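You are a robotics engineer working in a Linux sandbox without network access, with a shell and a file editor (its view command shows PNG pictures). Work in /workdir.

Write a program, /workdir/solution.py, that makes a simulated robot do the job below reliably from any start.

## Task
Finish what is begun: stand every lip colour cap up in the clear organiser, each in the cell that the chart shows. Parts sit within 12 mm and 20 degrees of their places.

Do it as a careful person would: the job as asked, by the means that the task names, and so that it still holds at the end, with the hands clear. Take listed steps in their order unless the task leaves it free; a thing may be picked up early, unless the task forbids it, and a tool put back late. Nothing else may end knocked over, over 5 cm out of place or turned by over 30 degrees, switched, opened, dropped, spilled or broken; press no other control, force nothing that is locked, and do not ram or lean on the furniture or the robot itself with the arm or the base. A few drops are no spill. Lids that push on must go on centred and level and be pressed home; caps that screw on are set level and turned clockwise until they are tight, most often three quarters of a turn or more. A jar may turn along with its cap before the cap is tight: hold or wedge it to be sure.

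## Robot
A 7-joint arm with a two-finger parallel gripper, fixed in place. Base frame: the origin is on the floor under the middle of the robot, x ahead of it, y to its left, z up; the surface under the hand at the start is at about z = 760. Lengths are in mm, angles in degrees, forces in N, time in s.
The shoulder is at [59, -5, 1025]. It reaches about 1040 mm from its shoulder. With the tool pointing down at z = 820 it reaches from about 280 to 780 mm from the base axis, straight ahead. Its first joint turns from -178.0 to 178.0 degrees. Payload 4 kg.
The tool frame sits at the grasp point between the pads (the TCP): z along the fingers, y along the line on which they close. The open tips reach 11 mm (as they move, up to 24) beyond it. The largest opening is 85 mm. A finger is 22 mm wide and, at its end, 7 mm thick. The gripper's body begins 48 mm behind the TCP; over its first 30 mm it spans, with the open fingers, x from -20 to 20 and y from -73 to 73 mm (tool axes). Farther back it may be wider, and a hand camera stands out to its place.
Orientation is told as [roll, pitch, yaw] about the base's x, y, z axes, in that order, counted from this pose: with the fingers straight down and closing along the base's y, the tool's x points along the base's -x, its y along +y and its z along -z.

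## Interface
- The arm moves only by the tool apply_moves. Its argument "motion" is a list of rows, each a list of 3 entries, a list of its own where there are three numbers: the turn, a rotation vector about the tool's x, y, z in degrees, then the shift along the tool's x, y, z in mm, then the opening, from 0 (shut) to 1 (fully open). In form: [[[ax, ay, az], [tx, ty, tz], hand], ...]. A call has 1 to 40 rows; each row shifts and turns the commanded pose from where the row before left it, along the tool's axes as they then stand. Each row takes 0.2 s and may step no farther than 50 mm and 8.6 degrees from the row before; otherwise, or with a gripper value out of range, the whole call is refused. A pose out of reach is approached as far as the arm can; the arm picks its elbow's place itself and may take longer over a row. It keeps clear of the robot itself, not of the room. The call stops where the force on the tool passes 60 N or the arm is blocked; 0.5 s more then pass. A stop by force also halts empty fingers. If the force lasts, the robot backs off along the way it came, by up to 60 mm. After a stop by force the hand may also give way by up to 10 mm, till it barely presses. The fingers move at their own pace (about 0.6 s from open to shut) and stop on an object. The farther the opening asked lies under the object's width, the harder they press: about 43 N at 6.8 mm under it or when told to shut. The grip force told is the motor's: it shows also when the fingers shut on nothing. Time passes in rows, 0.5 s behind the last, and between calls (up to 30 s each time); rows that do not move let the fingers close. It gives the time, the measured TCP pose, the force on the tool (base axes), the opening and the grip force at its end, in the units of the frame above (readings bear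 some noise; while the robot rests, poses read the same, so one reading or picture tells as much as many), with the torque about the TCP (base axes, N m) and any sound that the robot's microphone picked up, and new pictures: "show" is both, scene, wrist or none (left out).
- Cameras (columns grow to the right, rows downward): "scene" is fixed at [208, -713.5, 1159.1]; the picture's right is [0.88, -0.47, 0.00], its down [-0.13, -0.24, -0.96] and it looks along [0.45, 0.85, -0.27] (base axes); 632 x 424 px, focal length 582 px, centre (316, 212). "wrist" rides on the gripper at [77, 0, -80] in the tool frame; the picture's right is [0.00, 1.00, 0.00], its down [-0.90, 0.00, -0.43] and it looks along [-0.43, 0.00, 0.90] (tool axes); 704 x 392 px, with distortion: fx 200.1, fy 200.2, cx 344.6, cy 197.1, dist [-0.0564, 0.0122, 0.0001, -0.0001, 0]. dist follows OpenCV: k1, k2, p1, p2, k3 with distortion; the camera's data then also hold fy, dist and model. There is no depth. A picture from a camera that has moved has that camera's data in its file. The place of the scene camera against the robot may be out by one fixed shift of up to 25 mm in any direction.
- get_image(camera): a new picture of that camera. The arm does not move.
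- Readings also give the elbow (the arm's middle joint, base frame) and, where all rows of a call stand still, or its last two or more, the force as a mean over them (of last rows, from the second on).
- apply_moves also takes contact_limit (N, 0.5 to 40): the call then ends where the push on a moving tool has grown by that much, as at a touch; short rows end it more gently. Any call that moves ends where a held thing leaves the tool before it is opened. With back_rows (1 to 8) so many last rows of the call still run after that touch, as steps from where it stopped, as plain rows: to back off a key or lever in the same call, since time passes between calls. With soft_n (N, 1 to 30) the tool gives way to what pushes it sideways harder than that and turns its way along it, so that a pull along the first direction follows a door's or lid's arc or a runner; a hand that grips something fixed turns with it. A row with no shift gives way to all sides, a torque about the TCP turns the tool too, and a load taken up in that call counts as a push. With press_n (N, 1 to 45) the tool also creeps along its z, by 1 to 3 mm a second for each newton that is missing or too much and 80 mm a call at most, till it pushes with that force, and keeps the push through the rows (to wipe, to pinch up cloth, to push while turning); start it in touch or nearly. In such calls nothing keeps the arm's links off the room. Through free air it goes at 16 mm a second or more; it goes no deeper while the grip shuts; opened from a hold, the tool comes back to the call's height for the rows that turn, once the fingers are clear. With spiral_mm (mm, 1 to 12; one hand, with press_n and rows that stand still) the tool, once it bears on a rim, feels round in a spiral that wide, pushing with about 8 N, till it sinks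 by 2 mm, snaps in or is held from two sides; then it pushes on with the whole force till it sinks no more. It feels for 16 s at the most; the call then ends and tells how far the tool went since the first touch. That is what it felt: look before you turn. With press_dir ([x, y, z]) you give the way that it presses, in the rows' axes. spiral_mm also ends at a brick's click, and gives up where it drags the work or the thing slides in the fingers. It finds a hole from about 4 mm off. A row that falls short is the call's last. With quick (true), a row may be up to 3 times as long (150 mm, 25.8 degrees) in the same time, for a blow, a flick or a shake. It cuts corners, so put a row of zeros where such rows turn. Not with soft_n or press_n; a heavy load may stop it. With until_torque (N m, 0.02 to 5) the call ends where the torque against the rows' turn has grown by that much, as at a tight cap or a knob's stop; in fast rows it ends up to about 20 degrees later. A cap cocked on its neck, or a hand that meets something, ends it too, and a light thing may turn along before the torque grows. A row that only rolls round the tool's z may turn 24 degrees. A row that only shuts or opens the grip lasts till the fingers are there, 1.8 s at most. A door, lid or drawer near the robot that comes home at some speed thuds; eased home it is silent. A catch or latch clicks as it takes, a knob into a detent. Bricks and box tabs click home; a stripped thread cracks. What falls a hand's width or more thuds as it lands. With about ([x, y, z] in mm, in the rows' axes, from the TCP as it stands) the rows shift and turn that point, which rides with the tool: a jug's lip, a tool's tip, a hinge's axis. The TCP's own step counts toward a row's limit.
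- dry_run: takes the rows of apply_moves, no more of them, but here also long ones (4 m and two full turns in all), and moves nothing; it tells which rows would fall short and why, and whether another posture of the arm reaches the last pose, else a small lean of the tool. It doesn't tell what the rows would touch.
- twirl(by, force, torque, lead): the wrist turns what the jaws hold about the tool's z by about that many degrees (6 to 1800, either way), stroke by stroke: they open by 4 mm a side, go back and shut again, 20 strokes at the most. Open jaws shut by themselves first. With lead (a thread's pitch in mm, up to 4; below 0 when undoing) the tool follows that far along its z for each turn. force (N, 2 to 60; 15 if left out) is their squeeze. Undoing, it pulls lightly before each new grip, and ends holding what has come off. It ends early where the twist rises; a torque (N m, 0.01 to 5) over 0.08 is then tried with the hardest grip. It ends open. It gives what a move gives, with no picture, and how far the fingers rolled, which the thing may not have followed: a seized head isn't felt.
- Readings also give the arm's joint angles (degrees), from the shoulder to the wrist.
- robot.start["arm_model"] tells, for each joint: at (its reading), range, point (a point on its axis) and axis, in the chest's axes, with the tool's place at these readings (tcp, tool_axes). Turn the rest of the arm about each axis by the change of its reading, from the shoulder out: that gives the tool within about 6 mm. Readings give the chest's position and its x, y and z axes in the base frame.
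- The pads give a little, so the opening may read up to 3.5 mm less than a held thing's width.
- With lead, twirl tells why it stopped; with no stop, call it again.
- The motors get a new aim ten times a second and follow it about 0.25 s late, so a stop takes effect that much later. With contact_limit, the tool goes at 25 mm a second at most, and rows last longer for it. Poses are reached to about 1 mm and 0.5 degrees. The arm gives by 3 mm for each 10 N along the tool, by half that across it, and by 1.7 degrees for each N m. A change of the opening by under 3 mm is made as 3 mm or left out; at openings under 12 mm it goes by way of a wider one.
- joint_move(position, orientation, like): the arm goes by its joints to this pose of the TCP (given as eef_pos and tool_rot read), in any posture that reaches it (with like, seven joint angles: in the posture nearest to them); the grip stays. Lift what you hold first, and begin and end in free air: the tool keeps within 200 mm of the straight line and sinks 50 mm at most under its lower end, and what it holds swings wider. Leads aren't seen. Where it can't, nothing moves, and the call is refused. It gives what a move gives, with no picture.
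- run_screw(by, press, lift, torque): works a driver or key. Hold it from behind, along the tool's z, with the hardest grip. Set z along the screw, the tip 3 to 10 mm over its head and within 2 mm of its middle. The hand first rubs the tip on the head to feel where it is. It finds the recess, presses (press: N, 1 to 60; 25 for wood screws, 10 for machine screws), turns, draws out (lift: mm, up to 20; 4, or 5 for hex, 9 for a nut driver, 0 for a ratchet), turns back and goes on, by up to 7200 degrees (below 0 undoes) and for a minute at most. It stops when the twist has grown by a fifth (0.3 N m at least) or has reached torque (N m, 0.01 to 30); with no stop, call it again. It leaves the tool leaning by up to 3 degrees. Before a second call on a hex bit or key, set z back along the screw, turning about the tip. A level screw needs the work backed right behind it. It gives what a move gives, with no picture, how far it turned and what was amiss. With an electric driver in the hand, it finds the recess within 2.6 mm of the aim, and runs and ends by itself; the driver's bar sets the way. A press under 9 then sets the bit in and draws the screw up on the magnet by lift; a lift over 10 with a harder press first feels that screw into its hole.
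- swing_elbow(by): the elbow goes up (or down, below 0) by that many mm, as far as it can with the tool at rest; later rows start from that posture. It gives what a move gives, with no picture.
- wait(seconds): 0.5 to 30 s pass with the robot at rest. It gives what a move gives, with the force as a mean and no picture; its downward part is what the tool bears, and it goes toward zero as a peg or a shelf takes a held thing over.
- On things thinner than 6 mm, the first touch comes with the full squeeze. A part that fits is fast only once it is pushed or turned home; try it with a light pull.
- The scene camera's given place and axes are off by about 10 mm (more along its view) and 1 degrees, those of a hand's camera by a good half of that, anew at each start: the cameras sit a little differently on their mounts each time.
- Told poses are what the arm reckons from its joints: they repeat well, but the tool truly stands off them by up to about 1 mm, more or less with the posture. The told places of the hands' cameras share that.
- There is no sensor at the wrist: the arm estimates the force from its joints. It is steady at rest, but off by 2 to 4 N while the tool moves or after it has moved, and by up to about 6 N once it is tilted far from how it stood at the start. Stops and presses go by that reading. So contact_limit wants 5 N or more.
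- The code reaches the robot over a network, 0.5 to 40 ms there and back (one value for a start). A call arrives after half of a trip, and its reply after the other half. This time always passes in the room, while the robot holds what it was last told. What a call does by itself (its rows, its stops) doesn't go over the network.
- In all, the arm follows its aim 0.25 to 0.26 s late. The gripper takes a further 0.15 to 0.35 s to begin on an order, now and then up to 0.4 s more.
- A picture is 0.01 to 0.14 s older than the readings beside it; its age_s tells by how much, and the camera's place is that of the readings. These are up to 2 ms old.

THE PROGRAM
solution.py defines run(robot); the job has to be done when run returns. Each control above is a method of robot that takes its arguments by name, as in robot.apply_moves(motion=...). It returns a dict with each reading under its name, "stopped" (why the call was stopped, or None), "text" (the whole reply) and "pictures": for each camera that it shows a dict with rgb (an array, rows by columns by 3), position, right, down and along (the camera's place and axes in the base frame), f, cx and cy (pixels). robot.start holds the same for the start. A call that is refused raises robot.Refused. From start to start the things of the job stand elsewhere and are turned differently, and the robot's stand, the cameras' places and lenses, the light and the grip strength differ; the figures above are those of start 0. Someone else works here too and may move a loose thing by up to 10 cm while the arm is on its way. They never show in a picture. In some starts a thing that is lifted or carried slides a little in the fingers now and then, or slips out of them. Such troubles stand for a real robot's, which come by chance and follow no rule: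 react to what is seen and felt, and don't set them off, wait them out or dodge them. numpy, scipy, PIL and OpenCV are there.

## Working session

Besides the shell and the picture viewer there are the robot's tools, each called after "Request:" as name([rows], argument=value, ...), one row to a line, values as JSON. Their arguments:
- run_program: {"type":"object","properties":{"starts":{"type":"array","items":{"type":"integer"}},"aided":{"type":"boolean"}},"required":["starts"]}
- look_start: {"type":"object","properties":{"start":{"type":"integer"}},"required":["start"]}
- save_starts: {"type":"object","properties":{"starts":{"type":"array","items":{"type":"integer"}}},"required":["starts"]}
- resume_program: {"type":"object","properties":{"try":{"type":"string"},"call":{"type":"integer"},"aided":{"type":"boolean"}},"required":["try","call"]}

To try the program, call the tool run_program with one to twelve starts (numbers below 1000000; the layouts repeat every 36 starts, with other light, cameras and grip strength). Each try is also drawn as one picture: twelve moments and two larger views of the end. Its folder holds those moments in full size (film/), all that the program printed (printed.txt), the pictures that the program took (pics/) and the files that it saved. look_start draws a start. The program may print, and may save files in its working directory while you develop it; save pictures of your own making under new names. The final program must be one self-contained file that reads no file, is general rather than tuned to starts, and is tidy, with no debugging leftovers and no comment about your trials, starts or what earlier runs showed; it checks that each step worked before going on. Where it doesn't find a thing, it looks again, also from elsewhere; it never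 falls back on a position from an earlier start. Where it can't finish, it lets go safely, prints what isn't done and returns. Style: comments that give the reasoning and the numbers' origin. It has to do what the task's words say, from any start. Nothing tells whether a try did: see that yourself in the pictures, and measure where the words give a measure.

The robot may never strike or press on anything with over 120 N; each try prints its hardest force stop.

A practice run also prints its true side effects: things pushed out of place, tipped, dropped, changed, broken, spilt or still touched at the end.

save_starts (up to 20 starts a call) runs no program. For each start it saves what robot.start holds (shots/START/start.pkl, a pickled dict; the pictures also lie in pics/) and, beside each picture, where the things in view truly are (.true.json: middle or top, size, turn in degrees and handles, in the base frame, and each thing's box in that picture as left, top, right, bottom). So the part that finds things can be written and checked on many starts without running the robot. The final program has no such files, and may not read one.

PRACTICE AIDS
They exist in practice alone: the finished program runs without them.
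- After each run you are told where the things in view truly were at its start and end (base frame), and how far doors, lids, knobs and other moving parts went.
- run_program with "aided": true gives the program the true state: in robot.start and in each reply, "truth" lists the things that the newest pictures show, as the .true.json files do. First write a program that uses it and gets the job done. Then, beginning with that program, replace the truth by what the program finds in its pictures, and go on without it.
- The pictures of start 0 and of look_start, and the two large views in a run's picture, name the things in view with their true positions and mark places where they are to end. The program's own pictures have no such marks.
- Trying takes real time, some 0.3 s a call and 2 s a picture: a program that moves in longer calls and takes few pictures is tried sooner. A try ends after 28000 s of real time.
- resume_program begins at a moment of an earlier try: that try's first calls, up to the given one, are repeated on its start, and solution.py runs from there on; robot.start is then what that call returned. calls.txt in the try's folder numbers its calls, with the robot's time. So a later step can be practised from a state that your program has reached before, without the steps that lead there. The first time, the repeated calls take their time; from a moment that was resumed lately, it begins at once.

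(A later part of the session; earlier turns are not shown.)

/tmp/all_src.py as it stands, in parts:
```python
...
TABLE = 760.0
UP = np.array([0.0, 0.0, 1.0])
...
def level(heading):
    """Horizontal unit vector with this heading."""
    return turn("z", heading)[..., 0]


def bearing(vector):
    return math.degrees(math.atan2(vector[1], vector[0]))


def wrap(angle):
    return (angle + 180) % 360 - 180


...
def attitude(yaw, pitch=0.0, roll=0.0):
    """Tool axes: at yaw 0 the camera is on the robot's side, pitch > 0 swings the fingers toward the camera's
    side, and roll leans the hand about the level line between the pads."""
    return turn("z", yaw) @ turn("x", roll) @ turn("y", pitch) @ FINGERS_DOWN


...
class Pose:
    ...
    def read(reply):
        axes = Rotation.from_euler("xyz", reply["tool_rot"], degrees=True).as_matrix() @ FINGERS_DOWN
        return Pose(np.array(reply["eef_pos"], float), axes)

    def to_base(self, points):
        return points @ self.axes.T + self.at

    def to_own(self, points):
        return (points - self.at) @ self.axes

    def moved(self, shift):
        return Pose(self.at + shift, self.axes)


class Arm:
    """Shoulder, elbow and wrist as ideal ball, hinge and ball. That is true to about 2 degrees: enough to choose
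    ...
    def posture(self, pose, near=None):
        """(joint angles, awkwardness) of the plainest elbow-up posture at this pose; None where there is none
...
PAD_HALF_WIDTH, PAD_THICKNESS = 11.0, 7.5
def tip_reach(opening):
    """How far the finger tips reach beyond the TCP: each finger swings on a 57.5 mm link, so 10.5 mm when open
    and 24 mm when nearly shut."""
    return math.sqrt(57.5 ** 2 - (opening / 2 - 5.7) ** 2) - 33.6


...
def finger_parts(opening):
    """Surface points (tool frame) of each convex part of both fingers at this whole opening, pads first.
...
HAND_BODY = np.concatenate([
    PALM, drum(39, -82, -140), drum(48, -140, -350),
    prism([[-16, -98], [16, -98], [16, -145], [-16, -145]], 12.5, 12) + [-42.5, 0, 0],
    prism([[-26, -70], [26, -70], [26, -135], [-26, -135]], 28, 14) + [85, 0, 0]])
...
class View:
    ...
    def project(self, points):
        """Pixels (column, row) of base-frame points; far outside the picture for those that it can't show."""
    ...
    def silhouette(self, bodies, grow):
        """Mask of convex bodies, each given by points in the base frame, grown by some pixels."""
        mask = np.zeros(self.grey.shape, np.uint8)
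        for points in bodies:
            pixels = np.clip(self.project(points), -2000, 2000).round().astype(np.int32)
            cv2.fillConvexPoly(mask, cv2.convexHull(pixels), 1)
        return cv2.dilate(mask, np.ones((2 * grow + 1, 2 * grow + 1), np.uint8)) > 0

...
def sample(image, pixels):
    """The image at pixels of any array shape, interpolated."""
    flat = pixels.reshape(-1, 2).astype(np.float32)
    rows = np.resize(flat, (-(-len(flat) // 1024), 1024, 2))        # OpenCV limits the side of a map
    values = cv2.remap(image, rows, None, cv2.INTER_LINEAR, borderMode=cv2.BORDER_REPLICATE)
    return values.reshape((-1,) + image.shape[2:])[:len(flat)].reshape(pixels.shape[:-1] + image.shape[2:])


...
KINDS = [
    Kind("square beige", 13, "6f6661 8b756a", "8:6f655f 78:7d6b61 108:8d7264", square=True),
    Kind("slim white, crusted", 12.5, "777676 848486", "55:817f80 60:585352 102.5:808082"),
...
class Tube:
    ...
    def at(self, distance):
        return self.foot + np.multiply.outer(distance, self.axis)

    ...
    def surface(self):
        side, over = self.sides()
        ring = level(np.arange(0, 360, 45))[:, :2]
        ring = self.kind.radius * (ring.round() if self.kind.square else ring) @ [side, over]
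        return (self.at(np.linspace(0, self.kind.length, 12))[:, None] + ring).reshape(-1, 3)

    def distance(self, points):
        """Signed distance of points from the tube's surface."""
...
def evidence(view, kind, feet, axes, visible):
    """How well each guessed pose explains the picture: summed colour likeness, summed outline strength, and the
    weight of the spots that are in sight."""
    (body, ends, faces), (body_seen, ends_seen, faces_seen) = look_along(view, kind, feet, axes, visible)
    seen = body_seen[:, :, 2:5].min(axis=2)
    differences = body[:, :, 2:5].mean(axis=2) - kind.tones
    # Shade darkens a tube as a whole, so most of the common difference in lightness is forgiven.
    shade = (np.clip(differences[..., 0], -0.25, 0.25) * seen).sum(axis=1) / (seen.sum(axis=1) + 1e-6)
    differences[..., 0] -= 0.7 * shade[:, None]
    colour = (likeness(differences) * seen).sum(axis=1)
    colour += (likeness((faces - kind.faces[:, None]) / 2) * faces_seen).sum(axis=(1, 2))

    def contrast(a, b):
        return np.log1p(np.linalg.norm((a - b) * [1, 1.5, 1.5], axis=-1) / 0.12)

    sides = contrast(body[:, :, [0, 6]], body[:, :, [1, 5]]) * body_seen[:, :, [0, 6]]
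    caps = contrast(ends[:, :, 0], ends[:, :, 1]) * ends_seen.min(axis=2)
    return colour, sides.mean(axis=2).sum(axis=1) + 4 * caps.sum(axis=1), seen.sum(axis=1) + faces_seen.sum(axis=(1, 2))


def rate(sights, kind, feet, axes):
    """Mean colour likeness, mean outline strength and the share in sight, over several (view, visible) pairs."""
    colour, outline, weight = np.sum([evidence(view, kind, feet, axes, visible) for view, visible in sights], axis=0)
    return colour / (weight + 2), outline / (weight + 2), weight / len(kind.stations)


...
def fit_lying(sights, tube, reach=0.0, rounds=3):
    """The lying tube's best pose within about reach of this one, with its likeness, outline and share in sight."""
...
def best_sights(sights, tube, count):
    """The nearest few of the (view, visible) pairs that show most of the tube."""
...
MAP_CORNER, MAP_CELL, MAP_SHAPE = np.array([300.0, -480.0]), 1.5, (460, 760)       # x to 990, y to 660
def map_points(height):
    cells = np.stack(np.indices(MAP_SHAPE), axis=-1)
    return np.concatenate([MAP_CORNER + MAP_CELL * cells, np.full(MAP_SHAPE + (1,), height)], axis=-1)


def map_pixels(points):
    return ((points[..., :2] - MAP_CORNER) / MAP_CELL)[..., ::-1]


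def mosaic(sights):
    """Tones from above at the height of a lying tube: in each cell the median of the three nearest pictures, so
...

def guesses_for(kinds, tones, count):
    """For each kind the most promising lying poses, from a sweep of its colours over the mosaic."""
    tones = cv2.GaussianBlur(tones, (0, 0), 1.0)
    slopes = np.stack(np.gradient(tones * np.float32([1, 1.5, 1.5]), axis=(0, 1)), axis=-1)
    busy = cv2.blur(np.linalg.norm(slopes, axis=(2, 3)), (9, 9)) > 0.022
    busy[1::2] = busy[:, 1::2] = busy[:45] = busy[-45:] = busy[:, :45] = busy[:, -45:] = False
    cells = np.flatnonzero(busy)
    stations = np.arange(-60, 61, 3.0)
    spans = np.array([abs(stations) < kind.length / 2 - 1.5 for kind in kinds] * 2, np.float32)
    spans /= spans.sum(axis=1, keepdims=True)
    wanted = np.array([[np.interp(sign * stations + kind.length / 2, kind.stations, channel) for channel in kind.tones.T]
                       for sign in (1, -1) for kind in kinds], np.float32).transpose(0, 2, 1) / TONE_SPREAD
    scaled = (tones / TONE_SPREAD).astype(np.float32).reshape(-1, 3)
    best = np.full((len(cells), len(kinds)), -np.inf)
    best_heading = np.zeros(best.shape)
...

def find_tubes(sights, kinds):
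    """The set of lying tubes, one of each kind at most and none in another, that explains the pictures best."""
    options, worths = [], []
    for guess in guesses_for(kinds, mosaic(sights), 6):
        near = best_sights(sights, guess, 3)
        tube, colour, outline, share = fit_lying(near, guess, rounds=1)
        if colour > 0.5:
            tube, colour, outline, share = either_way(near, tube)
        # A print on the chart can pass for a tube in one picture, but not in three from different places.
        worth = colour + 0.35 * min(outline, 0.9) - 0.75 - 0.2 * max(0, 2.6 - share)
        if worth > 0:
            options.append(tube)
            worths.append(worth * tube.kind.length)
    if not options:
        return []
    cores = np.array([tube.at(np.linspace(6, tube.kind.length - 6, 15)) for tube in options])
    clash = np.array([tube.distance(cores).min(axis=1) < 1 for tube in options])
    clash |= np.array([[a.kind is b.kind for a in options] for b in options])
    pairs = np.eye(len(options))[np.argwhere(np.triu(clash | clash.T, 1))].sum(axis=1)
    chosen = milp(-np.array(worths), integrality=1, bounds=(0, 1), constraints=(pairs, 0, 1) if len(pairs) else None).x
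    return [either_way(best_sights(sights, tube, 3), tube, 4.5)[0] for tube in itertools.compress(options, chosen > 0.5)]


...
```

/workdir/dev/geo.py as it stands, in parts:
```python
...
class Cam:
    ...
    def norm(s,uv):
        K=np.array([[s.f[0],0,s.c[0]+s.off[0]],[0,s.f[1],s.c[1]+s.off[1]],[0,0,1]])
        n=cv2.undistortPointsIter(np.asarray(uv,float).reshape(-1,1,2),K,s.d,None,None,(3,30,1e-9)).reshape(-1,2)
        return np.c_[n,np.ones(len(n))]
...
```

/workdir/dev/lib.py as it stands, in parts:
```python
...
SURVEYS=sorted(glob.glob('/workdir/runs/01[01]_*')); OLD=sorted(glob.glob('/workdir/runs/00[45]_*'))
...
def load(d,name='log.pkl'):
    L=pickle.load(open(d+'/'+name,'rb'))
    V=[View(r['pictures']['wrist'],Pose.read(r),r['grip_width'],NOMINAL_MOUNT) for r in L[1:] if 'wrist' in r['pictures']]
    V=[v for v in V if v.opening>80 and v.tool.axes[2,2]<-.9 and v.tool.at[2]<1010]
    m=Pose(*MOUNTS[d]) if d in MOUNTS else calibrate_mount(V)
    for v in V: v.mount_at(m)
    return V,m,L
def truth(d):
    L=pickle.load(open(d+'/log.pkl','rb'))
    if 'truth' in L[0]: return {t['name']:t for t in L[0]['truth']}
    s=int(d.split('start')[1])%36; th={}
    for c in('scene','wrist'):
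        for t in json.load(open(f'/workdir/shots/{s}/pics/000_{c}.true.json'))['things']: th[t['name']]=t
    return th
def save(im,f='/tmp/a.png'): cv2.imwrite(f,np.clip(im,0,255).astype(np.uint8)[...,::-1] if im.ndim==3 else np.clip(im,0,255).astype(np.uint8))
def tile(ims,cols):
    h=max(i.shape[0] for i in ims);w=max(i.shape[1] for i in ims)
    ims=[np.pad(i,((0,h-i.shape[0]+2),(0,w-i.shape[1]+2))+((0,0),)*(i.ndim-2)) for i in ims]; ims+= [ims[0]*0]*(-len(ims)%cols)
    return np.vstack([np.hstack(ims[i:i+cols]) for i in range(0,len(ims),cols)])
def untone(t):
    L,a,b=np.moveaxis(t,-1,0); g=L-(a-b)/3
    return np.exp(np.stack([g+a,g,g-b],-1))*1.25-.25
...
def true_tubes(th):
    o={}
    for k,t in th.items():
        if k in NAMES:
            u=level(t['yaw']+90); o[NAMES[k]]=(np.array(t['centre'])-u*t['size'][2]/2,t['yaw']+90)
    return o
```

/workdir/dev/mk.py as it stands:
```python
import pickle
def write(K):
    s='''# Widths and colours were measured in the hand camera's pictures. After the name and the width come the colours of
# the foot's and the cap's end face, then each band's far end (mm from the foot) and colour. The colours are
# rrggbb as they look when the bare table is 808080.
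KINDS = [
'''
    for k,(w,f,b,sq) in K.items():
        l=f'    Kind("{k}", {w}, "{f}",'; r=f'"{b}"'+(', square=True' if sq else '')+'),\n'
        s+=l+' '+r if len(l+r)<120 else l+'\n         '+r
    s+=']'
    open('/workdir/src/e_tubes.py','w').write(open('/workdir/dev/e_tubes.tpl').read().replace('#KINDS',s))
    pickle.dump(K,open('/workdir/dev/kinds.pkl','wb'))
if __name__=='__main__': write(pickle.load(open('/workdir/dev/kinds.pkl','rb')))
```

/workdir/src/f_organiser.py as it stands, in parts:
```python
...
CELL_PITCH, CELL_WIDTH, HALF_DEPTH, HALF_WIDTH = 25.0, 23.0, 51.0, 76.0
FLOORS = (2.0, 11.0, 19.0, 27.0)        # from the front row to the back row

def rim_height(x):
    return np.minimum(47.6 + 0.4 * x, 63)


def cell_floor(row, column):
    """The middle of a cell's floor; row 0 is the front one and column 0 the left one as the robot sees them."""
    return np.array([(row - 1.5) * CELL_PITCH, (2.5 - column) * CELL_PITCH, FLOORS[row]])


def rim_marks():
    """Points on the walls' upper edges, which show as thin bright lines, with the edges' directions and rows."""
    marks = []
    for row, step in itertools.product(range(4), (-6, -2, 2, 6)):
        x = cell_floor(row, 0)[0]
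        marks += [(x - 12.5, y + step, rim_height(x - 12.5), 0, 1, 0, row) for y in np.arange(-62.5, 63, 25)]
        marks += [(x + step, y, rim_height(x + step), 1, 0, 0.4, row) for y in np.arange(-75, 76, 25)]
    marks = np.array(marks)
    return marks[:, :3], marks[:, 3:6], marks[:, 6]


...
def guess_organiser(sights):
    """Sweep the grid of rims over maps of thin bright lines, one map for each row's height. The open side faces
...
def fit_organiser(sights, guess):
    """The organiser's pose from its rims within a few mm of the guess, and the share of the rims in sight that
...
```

View /tmp/a.png

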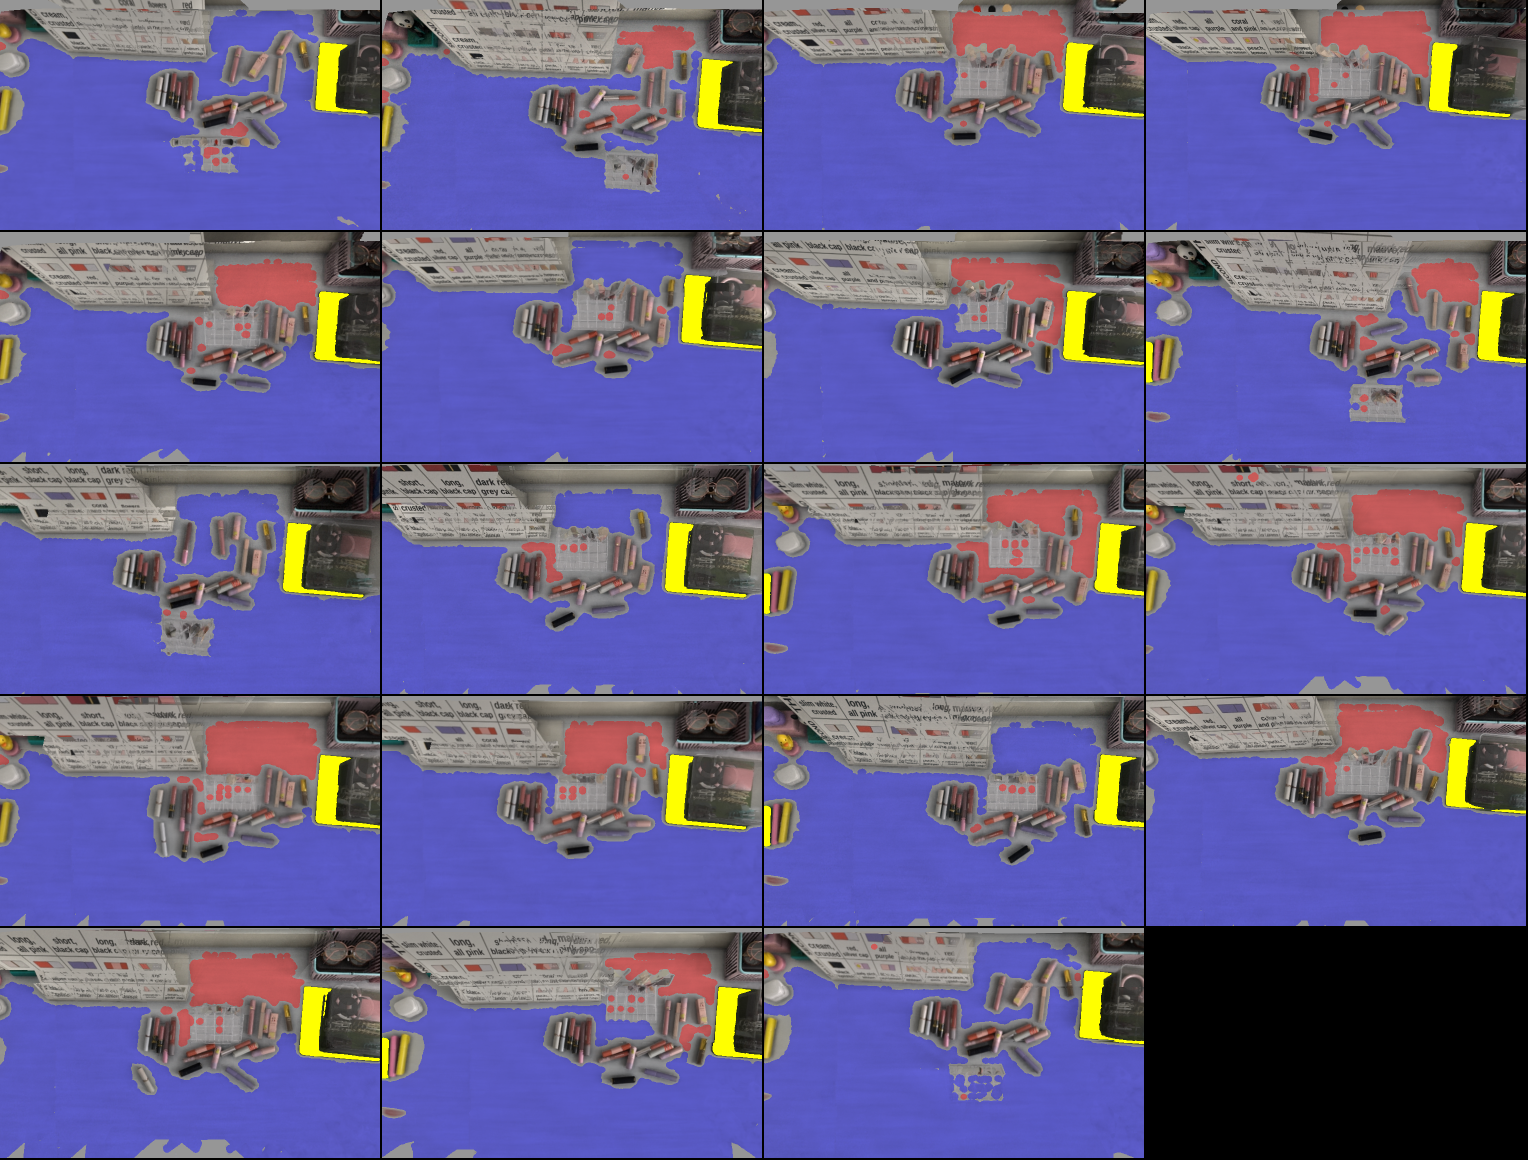

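```bash
cd /workdir; python - <<'E'
import pickle
s=open('dev/e_tubes.tpl').read()
s=s.replace('''def guesses_for(kinds, tones, count):''','''def opened(mask, width, least_area):
    """The map without its parts that are narrower than width (mm) or smaller than least_area (square mm)."""
    size = 2 * round(width / MAP_CELL / 2) + 1
    mask = cv2.morphologyEx(mask.astype(np.uint8), cv2.MORPH_OPEN, cv2.getStructuringElement(cv2.MORPH_ELLIPSE, (size, size)))
    _, labels, stats, _ = cv2.connectedComponentsWithStats(mask)
    return (mask > 0) & (stats[labels, cv2.CC_STAT_AREA] * MAP_CELL ** 2 > least_area)


def bare_table(tones):
    """Where the mosaic shows nothing but table: plain and grey over more than a blank patch of the chart."""
    smooth = cv2.GaussianBlur(tones, (0, 0), 1.2)
    plain = np.hypot(*np.gradient(smooth[..., 0])) < 0.012
    return opened(plain & (abs(smooth) < [0.3, 0.025, 0.025]).all(axis=-1) & tones.any(axis=-1), 18, 2000)


def guesses_for(kinds, tones, count):''')
s=s.replace('''    tones = cv2.GaussianBlur(tones, (0, 0), 1.0)
    slopes''','''    on_table = distance_transform_edt(~bare_table(tones)) * MAP_CELL < 70       # half of the widest heap
    tones = cv2.GaussianBlur(tones, (0, 0), 1.0)
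    slopes''')
s=s.replace("(9, 9)) > 0.022\n","(9, 9)) > 0.022\n    busy &= on_table\n")
s=s.replace('''def find_tubes(sights, kinds):''','''def find_tubes(sights, tones, kinds):''').replace("guesses_for(kinds, mosaic(sights), 6)","guesses_for(kinds, tones, 6)")
open('dev/e_tubes.tpl','w').write(s)
K=pickle.load(open('dev/kinds.pkl','rb'))
g=lambda w,L,sq=False:(w,'808080 808080',f'{L}:808080',sq)
N={'square silver':g(14,108,True),'square beige':K['square beige'],'tulip top':g(16,109),'slim red':g(12,116),'slim black':g(12,116),'all orange':g(16,117)}
N.update({k:v for k,v in K.items() if k!='square beige'})
pickle.dump(N,open('dev/kinds.pkl','wb'))
m=open('dev/mk.py').read()
m=m.replace("""# Widths and colours were measured in the hand camera's pictures. After the name and the width come the colours of
# the foot's and the cap's end face, then each band's far end (mm from the foot) and colour. The colours are
# rrggbb as they look when the bare table is 808080.""","""# The chart as it reads: rows of six from the back row to the front row, each from left to right. Widths and colours
# were measured in the hand camera's pictures. After the name and the width come the colours of the foot's and the
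# cap's end face, then each band's far end (mm from the foot) and colour: rrggbb when the bare table is 808080.""")
open('dev/mk.py','w').write(m)
f=open('src/f_organiser.py').read()
f=f.replace("FLOORS = (2.0, 11.0, 19.0, 27.0) ","FLOORS = (2.0, 11.0, 20.0, 29.0) ")
f=f.replace('''def rim_marks():''','''def cell_of(kind):
    """(row, column) of the cell that the chart gives to this kind."""
    line, column = divmod(KINDS.index(kind), 6)
    return 3 - line, column


def rim_marks():''')
open('src/f_organiser.py','w').write(f)
E
python dev/mk.py
cat > src/g_scene.py <<'E'
# ---------------------------------------------------------------- what is where

BEGUN = [kind for kind in KINDS[:6] if kind.name != "square beige"]      # these stand in the back row already


def nearest(tubes, points, distance=Tube.distance):
    """Distance of each point from the nearest of the tubes; anything over 30 mm counts as 30."""
    flat = points.reshape(-1, 3)
    result = np.full(len(flat), 30.0)
    for tube in tubes:
        close = np.flatnonzero((abs(flat - tube.middle) < abs(tube.axis) * tube.kind.length / 2 + 42).all(axis=1))
        if len(close):
            result[close] = np.minimum(result[close], distance(tube, flat[close]))
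    return result.reshape(points.shape[:-1])


def room_beside(tube, points):
    """Room for a finger tip that comes down beside a lying tube. A tip that overlaps a round flank a little rolls
    it aside; one that overlaps an end or a square tube lands on it, so such overlaps count several times."""
    offset = points - tube.middle
    side, over = abs(offset @ tube.sides()[0]), np.maximum(offset[..., 2], 0)
    radial = (np.maximum(side, over) if tube.kind.square else np.hypot(side, over)) - tube.kind.radius
    if tube.kind.square:
        radial = np.minimum(radial, 3 * radial - 3)
    return np.maximum(radial, 3 * (abs(offset @ tube.axis) - tube.kind.length / 2) - 4)


@dataclass
class Scene:
    organiser: Pose
    standing: dict          # kind: its tube in the organiser's frame
    lying: dict             # kind: its tube on the table
    furniture: np.ndarray   # map of the signed distance from the chart, the wall, the boxes and the unseen

    @staticmethod
    def upright(kind):
        return Tube(kind, cell_floor(*cell_of(kind)), UP)

    def standing_tubes(self):
        return [tube.seen_from(self.organiser) for tube in self.standing.values()]

    def without(self, kind):
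        return replace(self, standing={k: tube for k, tube in self.standing.items() if k is not kind},
                       lying={k: tube for k, tube in self.lying.items() if k is not kind})

    def sight(self, view, *held):
        """(view, mask of what neither the gripper, nor a held tube, nor a standing one hides)."""
        hidden = view.silhouette([tube.surface() for tube in self.standing_tubes() + list(held)], grow=2)
        return view, view.open_sky * ~hidden

    def map_furniture(self, tones):
        """Whatever is not table, the flat green mat, a lip colour or the organiser is taken to be tall."""
        points = map_points(TABLE + 8)
        smooth = cv2.GaussianBlur(tones, (0, 0), 1.2)
        clear = bare_table(tones) | (smooth[..., 1] < -0.08) & (smooth[..., 2] > 0.28)
        clear |= (nearest(self.lying.values(), points) < 20) | (self.from_organiser(points) < 28)
        clear |= points[..., 0] < 420       # the table's front edge and the floor before it
        solid = opened(~clear, 16, 700)
        self.furniture = MAP_CELL * (distance_transform_edt(~solid) - distance_transform_edt(solid)).astype(np.float32)

    def from_furniture(self, points):
        over = points[..., 2] - (TABLE + 300)       # the chart, 270 mm high, is the tallest thing before the wall
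        return np.maximum(sample(self.furniture, map_pixels(points)), np.where(points[..., 0] < 900, over, -99))

    def from_organiser(self, points):
        x, y, z = np.moveaxis(self.organiser.to_own(points), -1, 0)
        gaps = np.stack([abs(x) - HALF_DEPTH, abs(y) - HALF_WIDTH, 0.93 * (z - rim_height(x))])
        return np.linalg.norm(np.maximum(gaps, 0), axis=0) + np.minimum(gaps.max(axis=0), 0)

    def from_cells(self, points):
        """Distance from the organiser and what stands in it."""
        return np.minimum(self.from_organiser(points), nearest(self.standing_tubes(), points))

    def from_things(self, points):
        return np.minimum(self.from_cells(points), nearest(self.lying.values(), points))
E
cat > src/h_grips.py <<'E'
# ---------------------------------------------------------------- choosing grips

AMPLE = 3.0     # more room than this is worth nothing: tubes are located and poses reached to about 1 mm
FINGER_GAPS = np.array([4.0, 3, 2, 1, 0, -1, -2, -3, -4])
SLANT = 28.0    # between the fingers and a tube that is to be stood up: any less and the wrist meets the table


@dataclass
class Grip:
    pose: Pose
    opening: float      # on the way down
    room: float         # the least room anywhere; below 0 the fingers have to wedge tubes apart
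    cost: float


def grip_pose(tube, axes, station, offset, floor_gap):
    """The TCP's pose with the middle between the finger tips at this distance from the tube's foot, offset along
    the closing line, and the pads' lowest corner floor_gap over the table."""
    width = tube.kind.width
    drop = PAD_HALF_WIDTH * abs(axes[2, 0]) + (width / 2 + 3 + PAD_THICKNESS) * abs(axes[2, 1])
    tips = tube.at(station) + offset * axes[:, 1]
    rise = np.cross(tube.axis, axes[:, 1])
    tips = tips + rise * (TABLE + floor_gap + drop - tips[2]) / rise[2]
    return Pose(tips - tip_reach(width) * axes[:, 2], axes)


def finger_gaps(scene, tube, pose):
    """For each finger the gap to the tube that leaves it most room, and the least room of the two."""
    gaps, rooms = [], []
    for pad, side in zip(finger_parts(round(tube.kind.width)), (1, -1)):
        points = pose.to_base(pad[pad[:, 2] > 0]) + side * FINGER_GAPS[:, None, None] * pose.axes[:, 1]
        room = np.minimum(nearest([tube, *scene.lying.values()], points, room_beside),
                          scene.from_organiser(points) - 1).min(axis=1)
        best = np.minimum(room, AMPLE + 0.5).argmax()
        gaps.append(FINGER_GAPS[best])
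        rooms.append(room[best])
    return gaps, min(rooms)


def hand_room(scene, pose, opening):
    """Room for all of the hand but its pads. Nothing here overhangs, so the way straight down is free if its end
    is. The fingers' sloping backs may push lying tubes aside; the furniture's outline is rough, so it gets five
    times the margin."""
    parts = finger_parts(round(opening))
    backs, rest = pose.to_base(np.concatenate(parts[2:4])), pose.to_base(np.concatenate(parts[4:] + [HAND_BODY]))
    points = np.concatenate([backs, rest])
    return min(2 * scene.from_cells(points).min() - 4, 2 * nearest(scene.lying.values(), rest).min() - 2,
               nearest(scene.lying.values(), backs).min() + 5, scene.from_furniture(points).min() / 5,
               rest[:, 2].min() - TABLE - 4)


def best_grip(scene, arm, tube, shapes, floor_gap):
    """The roomiest and plainest grip among (cost, yaw, pitch, roll, station) shapes; None if none is in reach."""
    scene = scene.without(tube.kind)
    scene.lying = {kind: other for kind, other in scene.lying.items()
                   if np.linalg.norm(other.middle - tube.middle) < 320}
    best, postures = None, {}
    for cost, yaw, pitch, roll, station in sorted(shapes):
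        if best and cost >= best.cost:
            break
        axes = attitude(yaw, pitch, roll)
        pose = grip_pose(tube, axes, station, 0, floor_gap)
        (left, right), room = finger_gaps(scene, tube, pose)
        if best and cost + AMPLE - room >= best.cost:
            continue
        pose = grip_pose(tube, axes, station, (left - right) / 2, floor_gap)
        opening = tube.kind.width + left + right
        postures = [arm.posture(pose.moved(lift * UP)) for lift in (0, 45)]
        if None in postures:
            continue
        room = min(room, hand_room(scene, pose, opening), AMPLE)
        cost += AMPLE - room + 0.2 * max(awkwardness for _, awkwardness in postures)
        if not best or cost < best.cost:
            best = Grip(pose, opening, room, cost)
    return best


def carrying_grip(scene, arm, tube):
    """A grip from above, anywhere along the tube, to move it to a free spot."""
    half = tube.kind.length / 2
    shapes = [(0.6 * (along / half) ** 2 + 0.012 * abs(pitch) + 0.06 * abs(roll),
               bearing(tube.axis) + flip, pitch, roll, half + along)
              for along in np.linspace(-half, half, 15) for flip in (0, 180) for pitch in (0, -12, 12, -25, 25, -36, 36)
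              for roll in ((0,) if tube.kind.square else (0, -10, 10))]
    return best_grip(scene, arm, tube, shapes, floor_gap=1.2)


def standing_grip(scene, arm, tube, slant, depth):
    """A low, slanting grip from behind the cap, with the tips' middle this deep under the top of the cap."""
    return best_grip(scene, arm, tube, [(0, bearing(tube.axis), 90 - slant, 0, tube.kind.length - depth)], floor_gap=0.6)
E
python - <<'E'
s=open('/workdir/dev/e_tubes.tpl').read()
s=s.replace('''    def sides(self):''','''    def seen_from(self, pose):
        """The tube in the base frame, if it is given in the frame of this pose."""
        return Tube(self.kind, pose.to_base(self.foot), pose.axes @ self.axis)

    def relative_to(self, pose):
        return Tube(self.kind, pose.to_own(self.foot), self.axis @ pose.axes)

    def sides(self):''')
open('/workdir/dev/e_tubes.tpl','w').write(s)
E
python dev/mk.py
cat > dev/evalfind.py <<'E'
exec(open('/workdir/dev/lib.py').read())
out={}
for d in (OLD+SURVEYS)[int(sys.argv[1])::int(sys.argv[2])]:
    V,m,L=load(d); T=true_tubes(truth(d)); sights=[(v,v.open_sky) for v in V]; t0=time.time()
    S=Scene(fit_organiser(sights,guess_organiser(sights))[0],{k:Scene.upright(k) for k in BEGUN},{},None)
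    sights=[S.sight(v) for v in V]; tones=mosaic(sights); want=[k for k in KINDS if k not in BEGUN]
    F=find_tubes(sights,tones,want); msg=''; E=[]; lo=(9,'');mg=(9,'')
    S.lying={t.kind:t for t in F}; S.map_furniture(tones)
    for t in F:
        near=best_sights(sights,t,3); c,o,s=[x[0] for x in rate(near,t.kind,t.foot[None],t.axis[None])]; lo=min(lo,(round(float(c),2),t.kind.name))
        r=fit_lying(near,Tube(t.kind,t.top,-t.axis)); mg=min(mg,(round(float(c+.35*o-r[1]-.35*r[2]),3),t.kind.name))
        if t.kind.name in T:
            f,h=T[t.kind.name]; mid=f+level(h)*t.kind.length/2; e=[(t.middle-mid)@level(h),(t.middle-mid)@level(h+90),wrap(bearing(t.axis)-h)]
            if np.abs(e).max()>3: msg+=f' {t.kind.name} {np.array(e)}'
            else: E.append(e)
    print(d[14:],len(F),'%.1fs'%(time.time()-t0),np.sqrt(np.mean(np.square(E),0)),lo,mg,[k.name for k in want if k not in S.lying],msg,flush=True)
    out[d]=dict(tubes=[(t.kind.name,t.foot,t.axis) for t in F],org=(S.organiser.at,S.organiser.axes),furn=S.furniture,tones=tones.astype(np.float16),start={k:L[0][k] for k in('arm_model','chest position')})
pickle.dump(out,open(f'/workdir/dev/found{sys.argv[1]}.pkl','wb'))
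E
export OMP_NUM_THREADS=1; python dev/evalfind.py 0 2 > /tmp/o0 & python dev/evalfind.py 1 2; wait; cat /tmp/o0
```

```text
004_start4 19 15.5s [0.82 0.76 0.71] (0.75, 'short, black cap') (0.063, 'slim white, crusted') [] 
005_start18 19 15.5s [0.56 1.02 0.96] (0.76, 'long, black cap') (0.064, 'slim white, crusted') [] 
005_start20 18 15.6s [0.44 0.93 0.66] (0.83, 'long, black cap') (0.075, 'slim white, crusted') ['red, silver cap']  cream, crusted [0.25 4.64 0.2 ]
005_start6 19 14.9s [0.46 0.68 0.54] (0.77, 'long, all pink') (0.037, 'black lipstick') [] 
011_start38 18 15.0s [0.56 0.74 0.65] (0.79, 'short, black cap') (0.06, 'slim white, crusted') ['red, silver cap'] 
011_start47 18 15.9s [0.59 0.99 0.85] (0.77, 'short, black cap') (0.073, 'slim white, crusted') ['pale pink, lemon'] 
011_start51 19 14.8s [0.85 0.93 0.54] (0.79, 'dark red, grey cap') (0.072, 'slim white, crusted') [] 
011_start66 19 14.9s [0.96 1.17 0.89] (0.73, 'brown, gold cap') (0.068, 'slim white, crusted') [] 
011_start70 19 15.7s [0.38 0.65 0.54] (0.69, 'brown, gold cap') (0.072, 'slim white, crusted') [] 
004_start0 19 15.5s [0.34 0.71 0.85] (0.83, 'short, black cap') (0.042, 'black lipstick') [] 
005_start1 19 16.8s [0.47 0.55 0.49] (0.8, 'long, black cap') (0.077, 'slim white, crusted') []  short, black cap [-0.06 -3.18  0.2 ]
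005_start19 19 15.3s [0.89 1.07 0.94] (0.77, 'short, black cap') (0.067, 'slim white, crusted') [] 
005_start26 19 14.2s [0.54 0.88 1.15] (0.53, 'brown, gold cap') (0.066, 'cream, crusted') []  cream, crusted [-0.15  4.    0.2 ]
010_start13 19 14.6s [0.63 0.89 0.95] (0.72, 'brown, gold cap') (0.025, 'black lipstick') [] 
011_start43 19 16.8s [0.87 1.27 0.57] (0.79, 'dark red, grey cap') (0.08, 'slim white, crusted') []  peach, lemon [-1.47 -3.42 -1.4 ]
011_start50 16 14.1s [0.5 0.5 0.8] (0.79, 'long, black cap') (0.058, 'slim white, crusted') ['dark red, grey cap', 'mauve, pink cap', 'coral and pink'] 
011_start64 19 15.7s [0.5  0.71 0.78] (0.73, 'brown, gold cap') (0.07, 'black lipstick') [] 
011_start69 19 16.0s [0.95 0.87 0.77] (0.74, 'short, black cap') (0.066, 'slim white, crusted') [] 
011_start72 19 15.4s [0.79 1.18 0.79] (0.76, 'dark red, grey cap') (0.033, 'black lipstick') [] 
```

```bash
cd /workdir; cat > /tmp/e.py <<'E'
exec(open('/workdir/dev/lib.py').read())
F={**pickle.load(open('dev/found0.pkl','rb')),**pickle.load(open('dev/found1.pkl','rb'))}
KN={k.name:k for k in KINDS}; ims=[]
for r,n in(('005_start20','cream, crusted'),('005_start26','cream, crusted'),('005_start1','short, black cap'),('011_start43','peach, lemon')):
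    d='/workdir/runs/'+r; V,m,L=load(d); s=[(v,v.open_sky) for v in V]; f,h=true_tubes(truth(d))[n]; k=KN[n]
    T=Tube(k,f,level(h)); G=[Tube(k,a,b) for nn,a,b in F[d]['tubes'] if nn==n][0]; near=best_sights(s,T,3)
    side=T.sides()[0]; off=np.arange(-6,6.1,1.); c,o,_=rate(near,k,f+off[:,None]*side,np.tile(T.axis,(13,1))); print(n,'\n',c,'\n',o)
    for v,_ in near:
        c0=v.project(T.middle).round().astype(int); Z=5
        M=np.float32([[Z,0,-Z*c0[0]+170],[0,Z,-Z*c0[1]+170]]); im=cv2.warpAffine(v.rgb*150/np.median(v.grey),M,(340,340),flags=cv2.INTER_CUBIC).clip(0,255).astype(np.uint8)
        for t,col in((T,(0,255,0)),(G,(255,0,0))):
            px=v.project(t.surface())*Z+M[:,2]; cv2.polylines(im,[cv2.convexHull(px.round().astype(np.int32))],True,col,1)
        ims.append(im)
save(tile(ims,3))
E
python /tmp/e.py
```

```text
cream, crusted 
 [0.92 0.94 0.96 0.97 0.97 0.97 0.96 0.96 0.96 0.95 0.95 0.94 0.91] 
 [0.65 0.7  0.75 0.89 1.13 1.37 1.47 1.38 1.35 1.28 1.52 1.59 1.47]
cream, crusted 
 [0.8  0.9  0.94 0.94 0.95 0.94 0.93 0.92 0.91 0.91 0.92 0.9  0.84] 
 [0.98 0.93 0.88 1.18 1.61 1.84 1.82 1.79 1.59 1.81 2.01 1.88 1.63]
short, black cap 
 [0.77 0.82 0.84 0.82 0.79 0.79 0.78 0.76 0.75 0.73 0.69 0.63 0.57] 
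 [1.09 1.18 1.36 1.51 1.41 1.24 1.18 1.2  1.2  1.16 1.12 1.08 0.97]
peach, lemon 
 [0.81 0.84 0.86 0.86 0.84 0.82 0.79 0.79 0.79 0.78 0.76 0.72 0.66] 
 [0.95 1.11 1.23 1.25 1.29 1.26 1.1  0.9  0.78 0.79 0.84 0.86 0.88]
```

View /tmp/a.png

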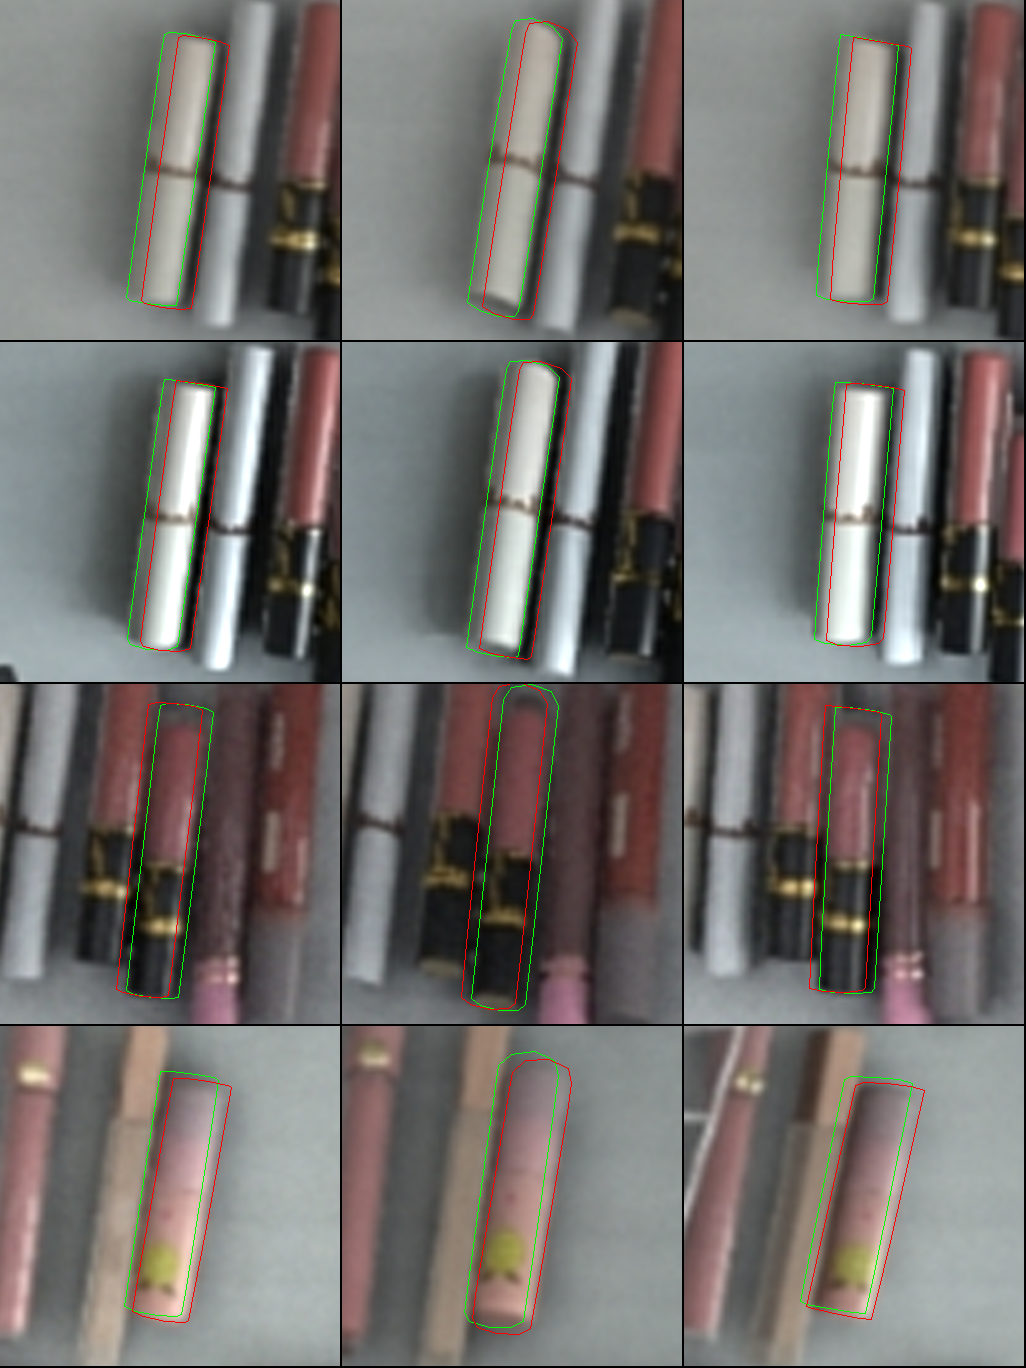

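```bash
cd /workdir; cat > /tmp/e.py <<'E'
exec(open('/workdir/dev/lib.py').read())
KN={k.name:k for k in KINDS}
import inspect
src=inspect.getsource(evidence); W=np.array([1,1.5,1.5])
old="sides = contrast(body[:, :, [0, 6]], body[:, :, [1, 5]]) * body_seen[:, :, [0, 6]]"
pre="o_,i_,c_=body[:,:,[0,6]],body[:,:,[1,5]],body[:,:,[2,4]]; N=lambda x:np.linalg.norm(x*W,axis=-1); "
VAR={'old':old,
'signed':pre+"sides=np.log1p(np.maximum(N(o_-c_)-N(i_-c_),0)/.12)*body_seen[:,:,[0,6]]",
'half':pre+"sides=np.log1p(np.maximum(N(o_-i_)-.5*N(i_-c_),0)/.12)*body_seen[:,:,[0,6]]",
'mix':pre+"sides=np.log1p((N(o_-i_)+N(o_-c_)-N(i_-c_))/.24)*body_seen[:,:,[0,6]]",
'mixk':pre+"c_=kind.tones[None,:,None];sides=np.log1p((N(o_-i_)+N(o_-c_)-N(i_-c_))/.24)*body_seen[:,:,[0,6]]",
'pen':pre+"sides=(np.log1p(N(o_-i_)/.12)-.5*np.log1p(N(i_-c_)/.12))*body_seen[:,:,[0,6]]",
}
D=[]
for d in OLD+SURVEYS:
    V,m,L=load(d); s=[(v,v.open_sky) for v in V]
    D.append([(T,best_sights(s,T,3)) for T in [Tube(KN[n],f,level(h)) for n,(f,h) in true_tubes(truth(d)).items()]])
for name in list(VAR)[int(sys.argv[1])::2]:
    exec(src.replace(old,VAR[name]))
    for cnt in(3,1):
        E=[];N_=[]
        for run in D:
            e=[]
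            for T,near in run:
                G=fit_lying(near[:cnt],T,4.5)[0]; e.append([*(G.middle-T.middle)[:2],wrap(bearing(G.axis)-bearing(T.axis))])
            e=np.array(e); e[:,:2]-=np.median(e[:,:2],0)
            E+=[[x[:2]@T.axis[:2],x[:2]@T.sides()[0][:2],x[2]] for x,(T,_) in zip(e,run)]; N_+=[T.kind.name for T,_ in run]
        E=np.array(E); print(name,cnt,len(E),np.sqrt((E**2).mean(0)),(abs(E)>2).sum(0),sorted(N_[i][:7] for i in np.flatnonzero(abs(E[:,1])>2)),flush=True)
E
export OMP_NUM_THREADS=1; python /tmp/e.py 0 > /tmp/o0 & python /tmp/e.py 1; wait; cat /tmp/o0
```

```text
signed 3 285 [0.51 0.78 0.89] [0 8 7] ['long, b', 'peach, ', 'peach, ', 'short, ', 'short, ', 'short, ', 'short, ', 'short, ']
signed 1 285 [0.62 0.9  1.  ] [ 1 10 14] ['flowers', 'flowers', 'peach, ', 'peach, ', 'peach, ', 'peach, ', 'peach, ', 'short, ', 'short, ', 'short, ']
mix 3 285 [0.51 0.74 0.78] [0 8 5] ['peach, ', 'short, ', 'short, ', 'short, ', 'short, ', 'short, ', 'short, ', 'short, ']
mix 1 285 [0.61 0.88 0.94] [ 1 13 14] ['flowers', 'peach, ', 'peach, ', 'peach, ', 'peach, ', 'short, ', 'short, ', 'short, ', 'short, ', 'short, ', 'short, ', 'short, ', 'short, ']
pen 3 285 [0.5  0.71 0.79] [ 0  5 10] ['short, ', 'short, ', 'short, ', 'short, ', 'short, ']
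pen 1 285 [0.55 0.83 0.95] [ 0 11 15] ['peach, ', 'peach, ', 'short, ', 'short, ', 'short, ', 'short, ', 'short, ', 'short, ', 'short, ', 'short, ', 'short, ']
old 3 285 [0.5  0.8  0.81] [ 0 10 11] ['cream, ', 'cream, ', 'peach, ', 'short, ', 'short, ', 'short, ', 'short, ', 'short, ', 'short, ', 'short, ']
old 1 285 [0.56 0.88 0.95] [ 0 13 15] ['cream, ', 'peach, ', 'peach, ', 'short, ', 'short, ', 'short, ', 'short, ', 'short, ', 'short, ', 'short, ', 'short, ', 'short, ', 'short, ']
half 3 285 [0.49 0.78 0.77] [0 8 9] ['cream, ', 'short, ', 'short, ', 'short, ', 'short, ', 'short, ', 'short, ', 'short, ']
half 1 285 [0.56 0.86 0.96] [ 0 11 18] ['peach, ', 'peach, ', 'red, si', 'short, ', 'short, ', 'short, ', 'short, ', 'short, ', 'short, ', 'short, ', 'short, ']
mixk 3 285 [0.53 0.81 0.76] [0 9 6] ['lilac c', 'peach, ', 'short, ', 'short, ', 'short, ', 'short, ', 'short, ', 'short, ', 'short, ']
mixk 1 285 [0.6  0.99 0.97] [ 1 20 14] ['flowers', 'flowers', 'long, b', 'peach, ', 'peach, ', 'peach, ', 'peach, ', 'peach, ', 'short, ', 'short, ', 'short, ', 'short, ', 'short, ', 'short, ', 'short, ', 'short, ', 'short, ', 'short, ', 'short, ', 'short, ']
```

```bash
cd /workdir; python - <<'E'
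s=open('dev/e_tubes.tpl').read()
s=s.replace('''    sides = contrast(body[:, :, [0, 6]], body[:, :, [1, 5]]) * body_seen[:, :, [0, 6]]
''','''    # An edge whose inner side is unlike the tube's middle is rather a neighbour's, beyond a dark gap.
    outer, inner, middle = body[:, :, [0, 6]], body[:, :, [1, 5]], body[:, :, [2, 4]]
    sides = (contrast(outer, inner) - 0.5 * contrast(inner, middle) + 0.3) * body_seen[:, :, [0, 6]]
''')
s=s.replace('''def guesses_for(kinds, tones, count):''','''def guesses_for(kinds, tones, region, count):''')
s=s.replace('''    on_table = distance_transform_edt(~bare_table(tones)) * MAP_CELL < 70       # half of the widest heap
''','').replace('''(9, 9)) > 0.022
    busy &= on_table
''','''(9, 9)) > 0.022
    busy &= region
''')
s=s.replace('''def find_tubes(sights, tones, kinds):''','''def find_tubes(sights, tones, region, kinds):''').replace("guesses_for(kinds, tones, 6)","guesses_for(kinds, tones, region, 6)")
open('dev/e_tubes.tpl','w').write(s)
g=open('src/g_scene.py').read()
g=g.replace('''    def map_furniture(self, tones):
        """Whatever is not table, the flat green mat, a lip colour or the organiser is taken to be tall."""
        points = map_points(TABLE + 8)
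        smooth = cv2.GaussianBlur(tones, (0, 0), 1.2)
        clear = bare_table(tones) | (smooth[..., 1] < -0.08) & (smooth[..., 2] > 0.28)
        clear |= (nearest(self.lying.values(), points) < 20) | (self.from_organiser(points) < 28)
        clear |= points[..., 0] < 420       # the table's front edge and the floor before it
        solid = opened(~clear, 16, 700)
''','''    def map_table(self, views):
        """Find the lip colours that are still to do. Whatever else is not table, the flat green mat or the
        organiser is taken to be tall furniture."""
        sights = [self.sight(view) for view in views]
        tones, points = mosaic(sights), map_points(TABLE + 8)
        smooth = cv2.GaussianBlur(tones, (0, 0), 1.2)
        clear = bare_table(tones) | (self.from_organiser(points) < 28)
        region = distance_transform_edt(~clear) * MAP_CELL < 70     # half of the widest heap; not up the chart
        found = find_tubes(sights, tones, region, [kind for kind in KINDS if kind not in self.standing])
        self.lying = {tube.kind: tube for tube in found}
        clear |= (smooth[..., 1] < -0.08) & (smooth[..., 2] > 0.28) | (nearest(found, points) < 20)
        clear |= points[..., 0] < 420       # the table's front edge and the floor before it
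        solid = opened(~clear, 16, 700)
''')
open('src/g_scene.py','w').write(g)
e=open('dev/evalfind.py').read()
e=e.replace("F=find_tubes(sights,tones,want);","S.map_table(V); F=list(S.lying.values());").replace("    S.lying={t.kind:t for t in F}; S.map_furniture(tones)\n","")
open('dev/evalfind.py','w').write(e)
E
python dev/mk.py; export OMP_NUM_THREADS=1; python dev/evalfind.py 0 2 > /tmp/o0 & python dev/evalfind.py 1 2; wait; cat /tmp/o0
cat >> dev/lib.py <<'E'
KN={k.name:k for k in KINDS}
def scenes():
    F={**pickle.load(open('/workdir/dev/found0.pkl','rb')),**pickle.load(open('/workdir/dev/found1.pkl','rb'))}
    return {d:(Scene(Pose(*f['org']),{k:Scene.upright(k) for k in BEGUN},{KN[n]:Tube(KN[n],a,b) for n,a,b in f['tubes']},f['furn']),Arm(f['start']),f['tones'].astype(np.float32)) for d,f in sorted(F.items())}
E
cat > /tmp/b2.py <<'E'
exec(open('/workdir/dev/lib.py').read())
ims=[]
for d,(S,arm,t) in scenes().items():
    im=(untone(t)*150).clip(0,255); im[S.furniture<0]*=[1.3,.6,.6]
    ims.append(cv2.resize(im[::-1,::-1].astype(np.float32),None,fx=.5,fy=.5,interpolation=cv2.INTER_AREA))
save(tile(ims,4))
E
python /tmp/b2.py
```

```text
004_start4 19 16.4s [0.86 0.76 0.85] (0.75, 'short, black cap') (0.061, 'slim white, crusted') [] 
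005_start18 19 17.6s [0.55 0.85 0.89] (0.75, 'long, black cap') (0.068, 'slim white, crusted') [] 
005_start20 19 17.3s [0.46 0.99 0.67] (0.82, 'long, black cap') (0.075, 'black lipstick') [] 
005_start6 19 15.9s [0.48 0.57 0.47] (0.76, 'long, all pink') (0.036, 'black lipstick') [] 
011_start38 19 15.8s [0.53 0.68 0.68] (0.79, 'short, black cap') (0.062, 'slim white, crusted') [] 
011_start47 19 17.0s [0.5  0.89 0.71] (0.78, 'short, black cap') (0.072, 'slim white, crusted') [] 
011_start51 19 16.7s [0.85 0.84 0.57] (0.79, 'dark red, grey cap') (0.074, 'coral and pink') [] 
011_start66 19 15.7s [0.96 1.16 0.83] (0.73, 'brown, gold cap') (0.074, 'slim white, crusted') [] 
011_start70 19 16.6s [0.39 0.67 0.56] (0.69, 'brown, gold cap') (0.071, 'slim white, crusted') [] 
004_start0 19 16.5s [0.34 0.75 0.85] (0.83, 'short, black cap') (0.04, 'black lipstick') [] 
005_start1 19 18.1s [0.51 0.52 0.5 ] (0.8, 'long, black cap') (0.083, 'slim white, crusted') []  short, black cap [-0.06 -3.48  0.2 ]
005_start19 19 16.2s [0.92 1.02 1.08] (0.77, 'short, black cap') (0.066, 'slim white, crusted') [] 
005_start26 19 14.9s [0.5  0.85 1.06] (0.53, 'brown, gold cap') (0.067, 'slim white, crusted') [] 
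010_start13 19 15.1s [0.58 0.85 0.93] (0.72, 'brown, gold cap') (0.025, 'black lipstick') [] 
011_start43 19 17.3s [0.85 1.08 0.51] (0.79, 'long, black cap') (0.085, 'slim white, crusted') []  peach, lemon [-1.41 -3.15 -1.4 ]
011_start50 19 16.5s [0.49 0.59 0.59] (0.79, 'long, black cap') (0.057, 'slim white, crusted') [] 
011_start64 19 16.5s [0.5  0.56 0.51] (0.72, 'brown, gold cap') (0.076, 'black lipstick') [] 
011_start69 19 17.0s [0.98 0.91 0.77] (0.75, 'short, black cap') (0.07, 'slim white, crusted') [] 
011_start72 19 15.3s [0.75 1.19 0.9 ] (0.76, 'dark red, grey cap') (0.03, 'black lipstick') [] 
```

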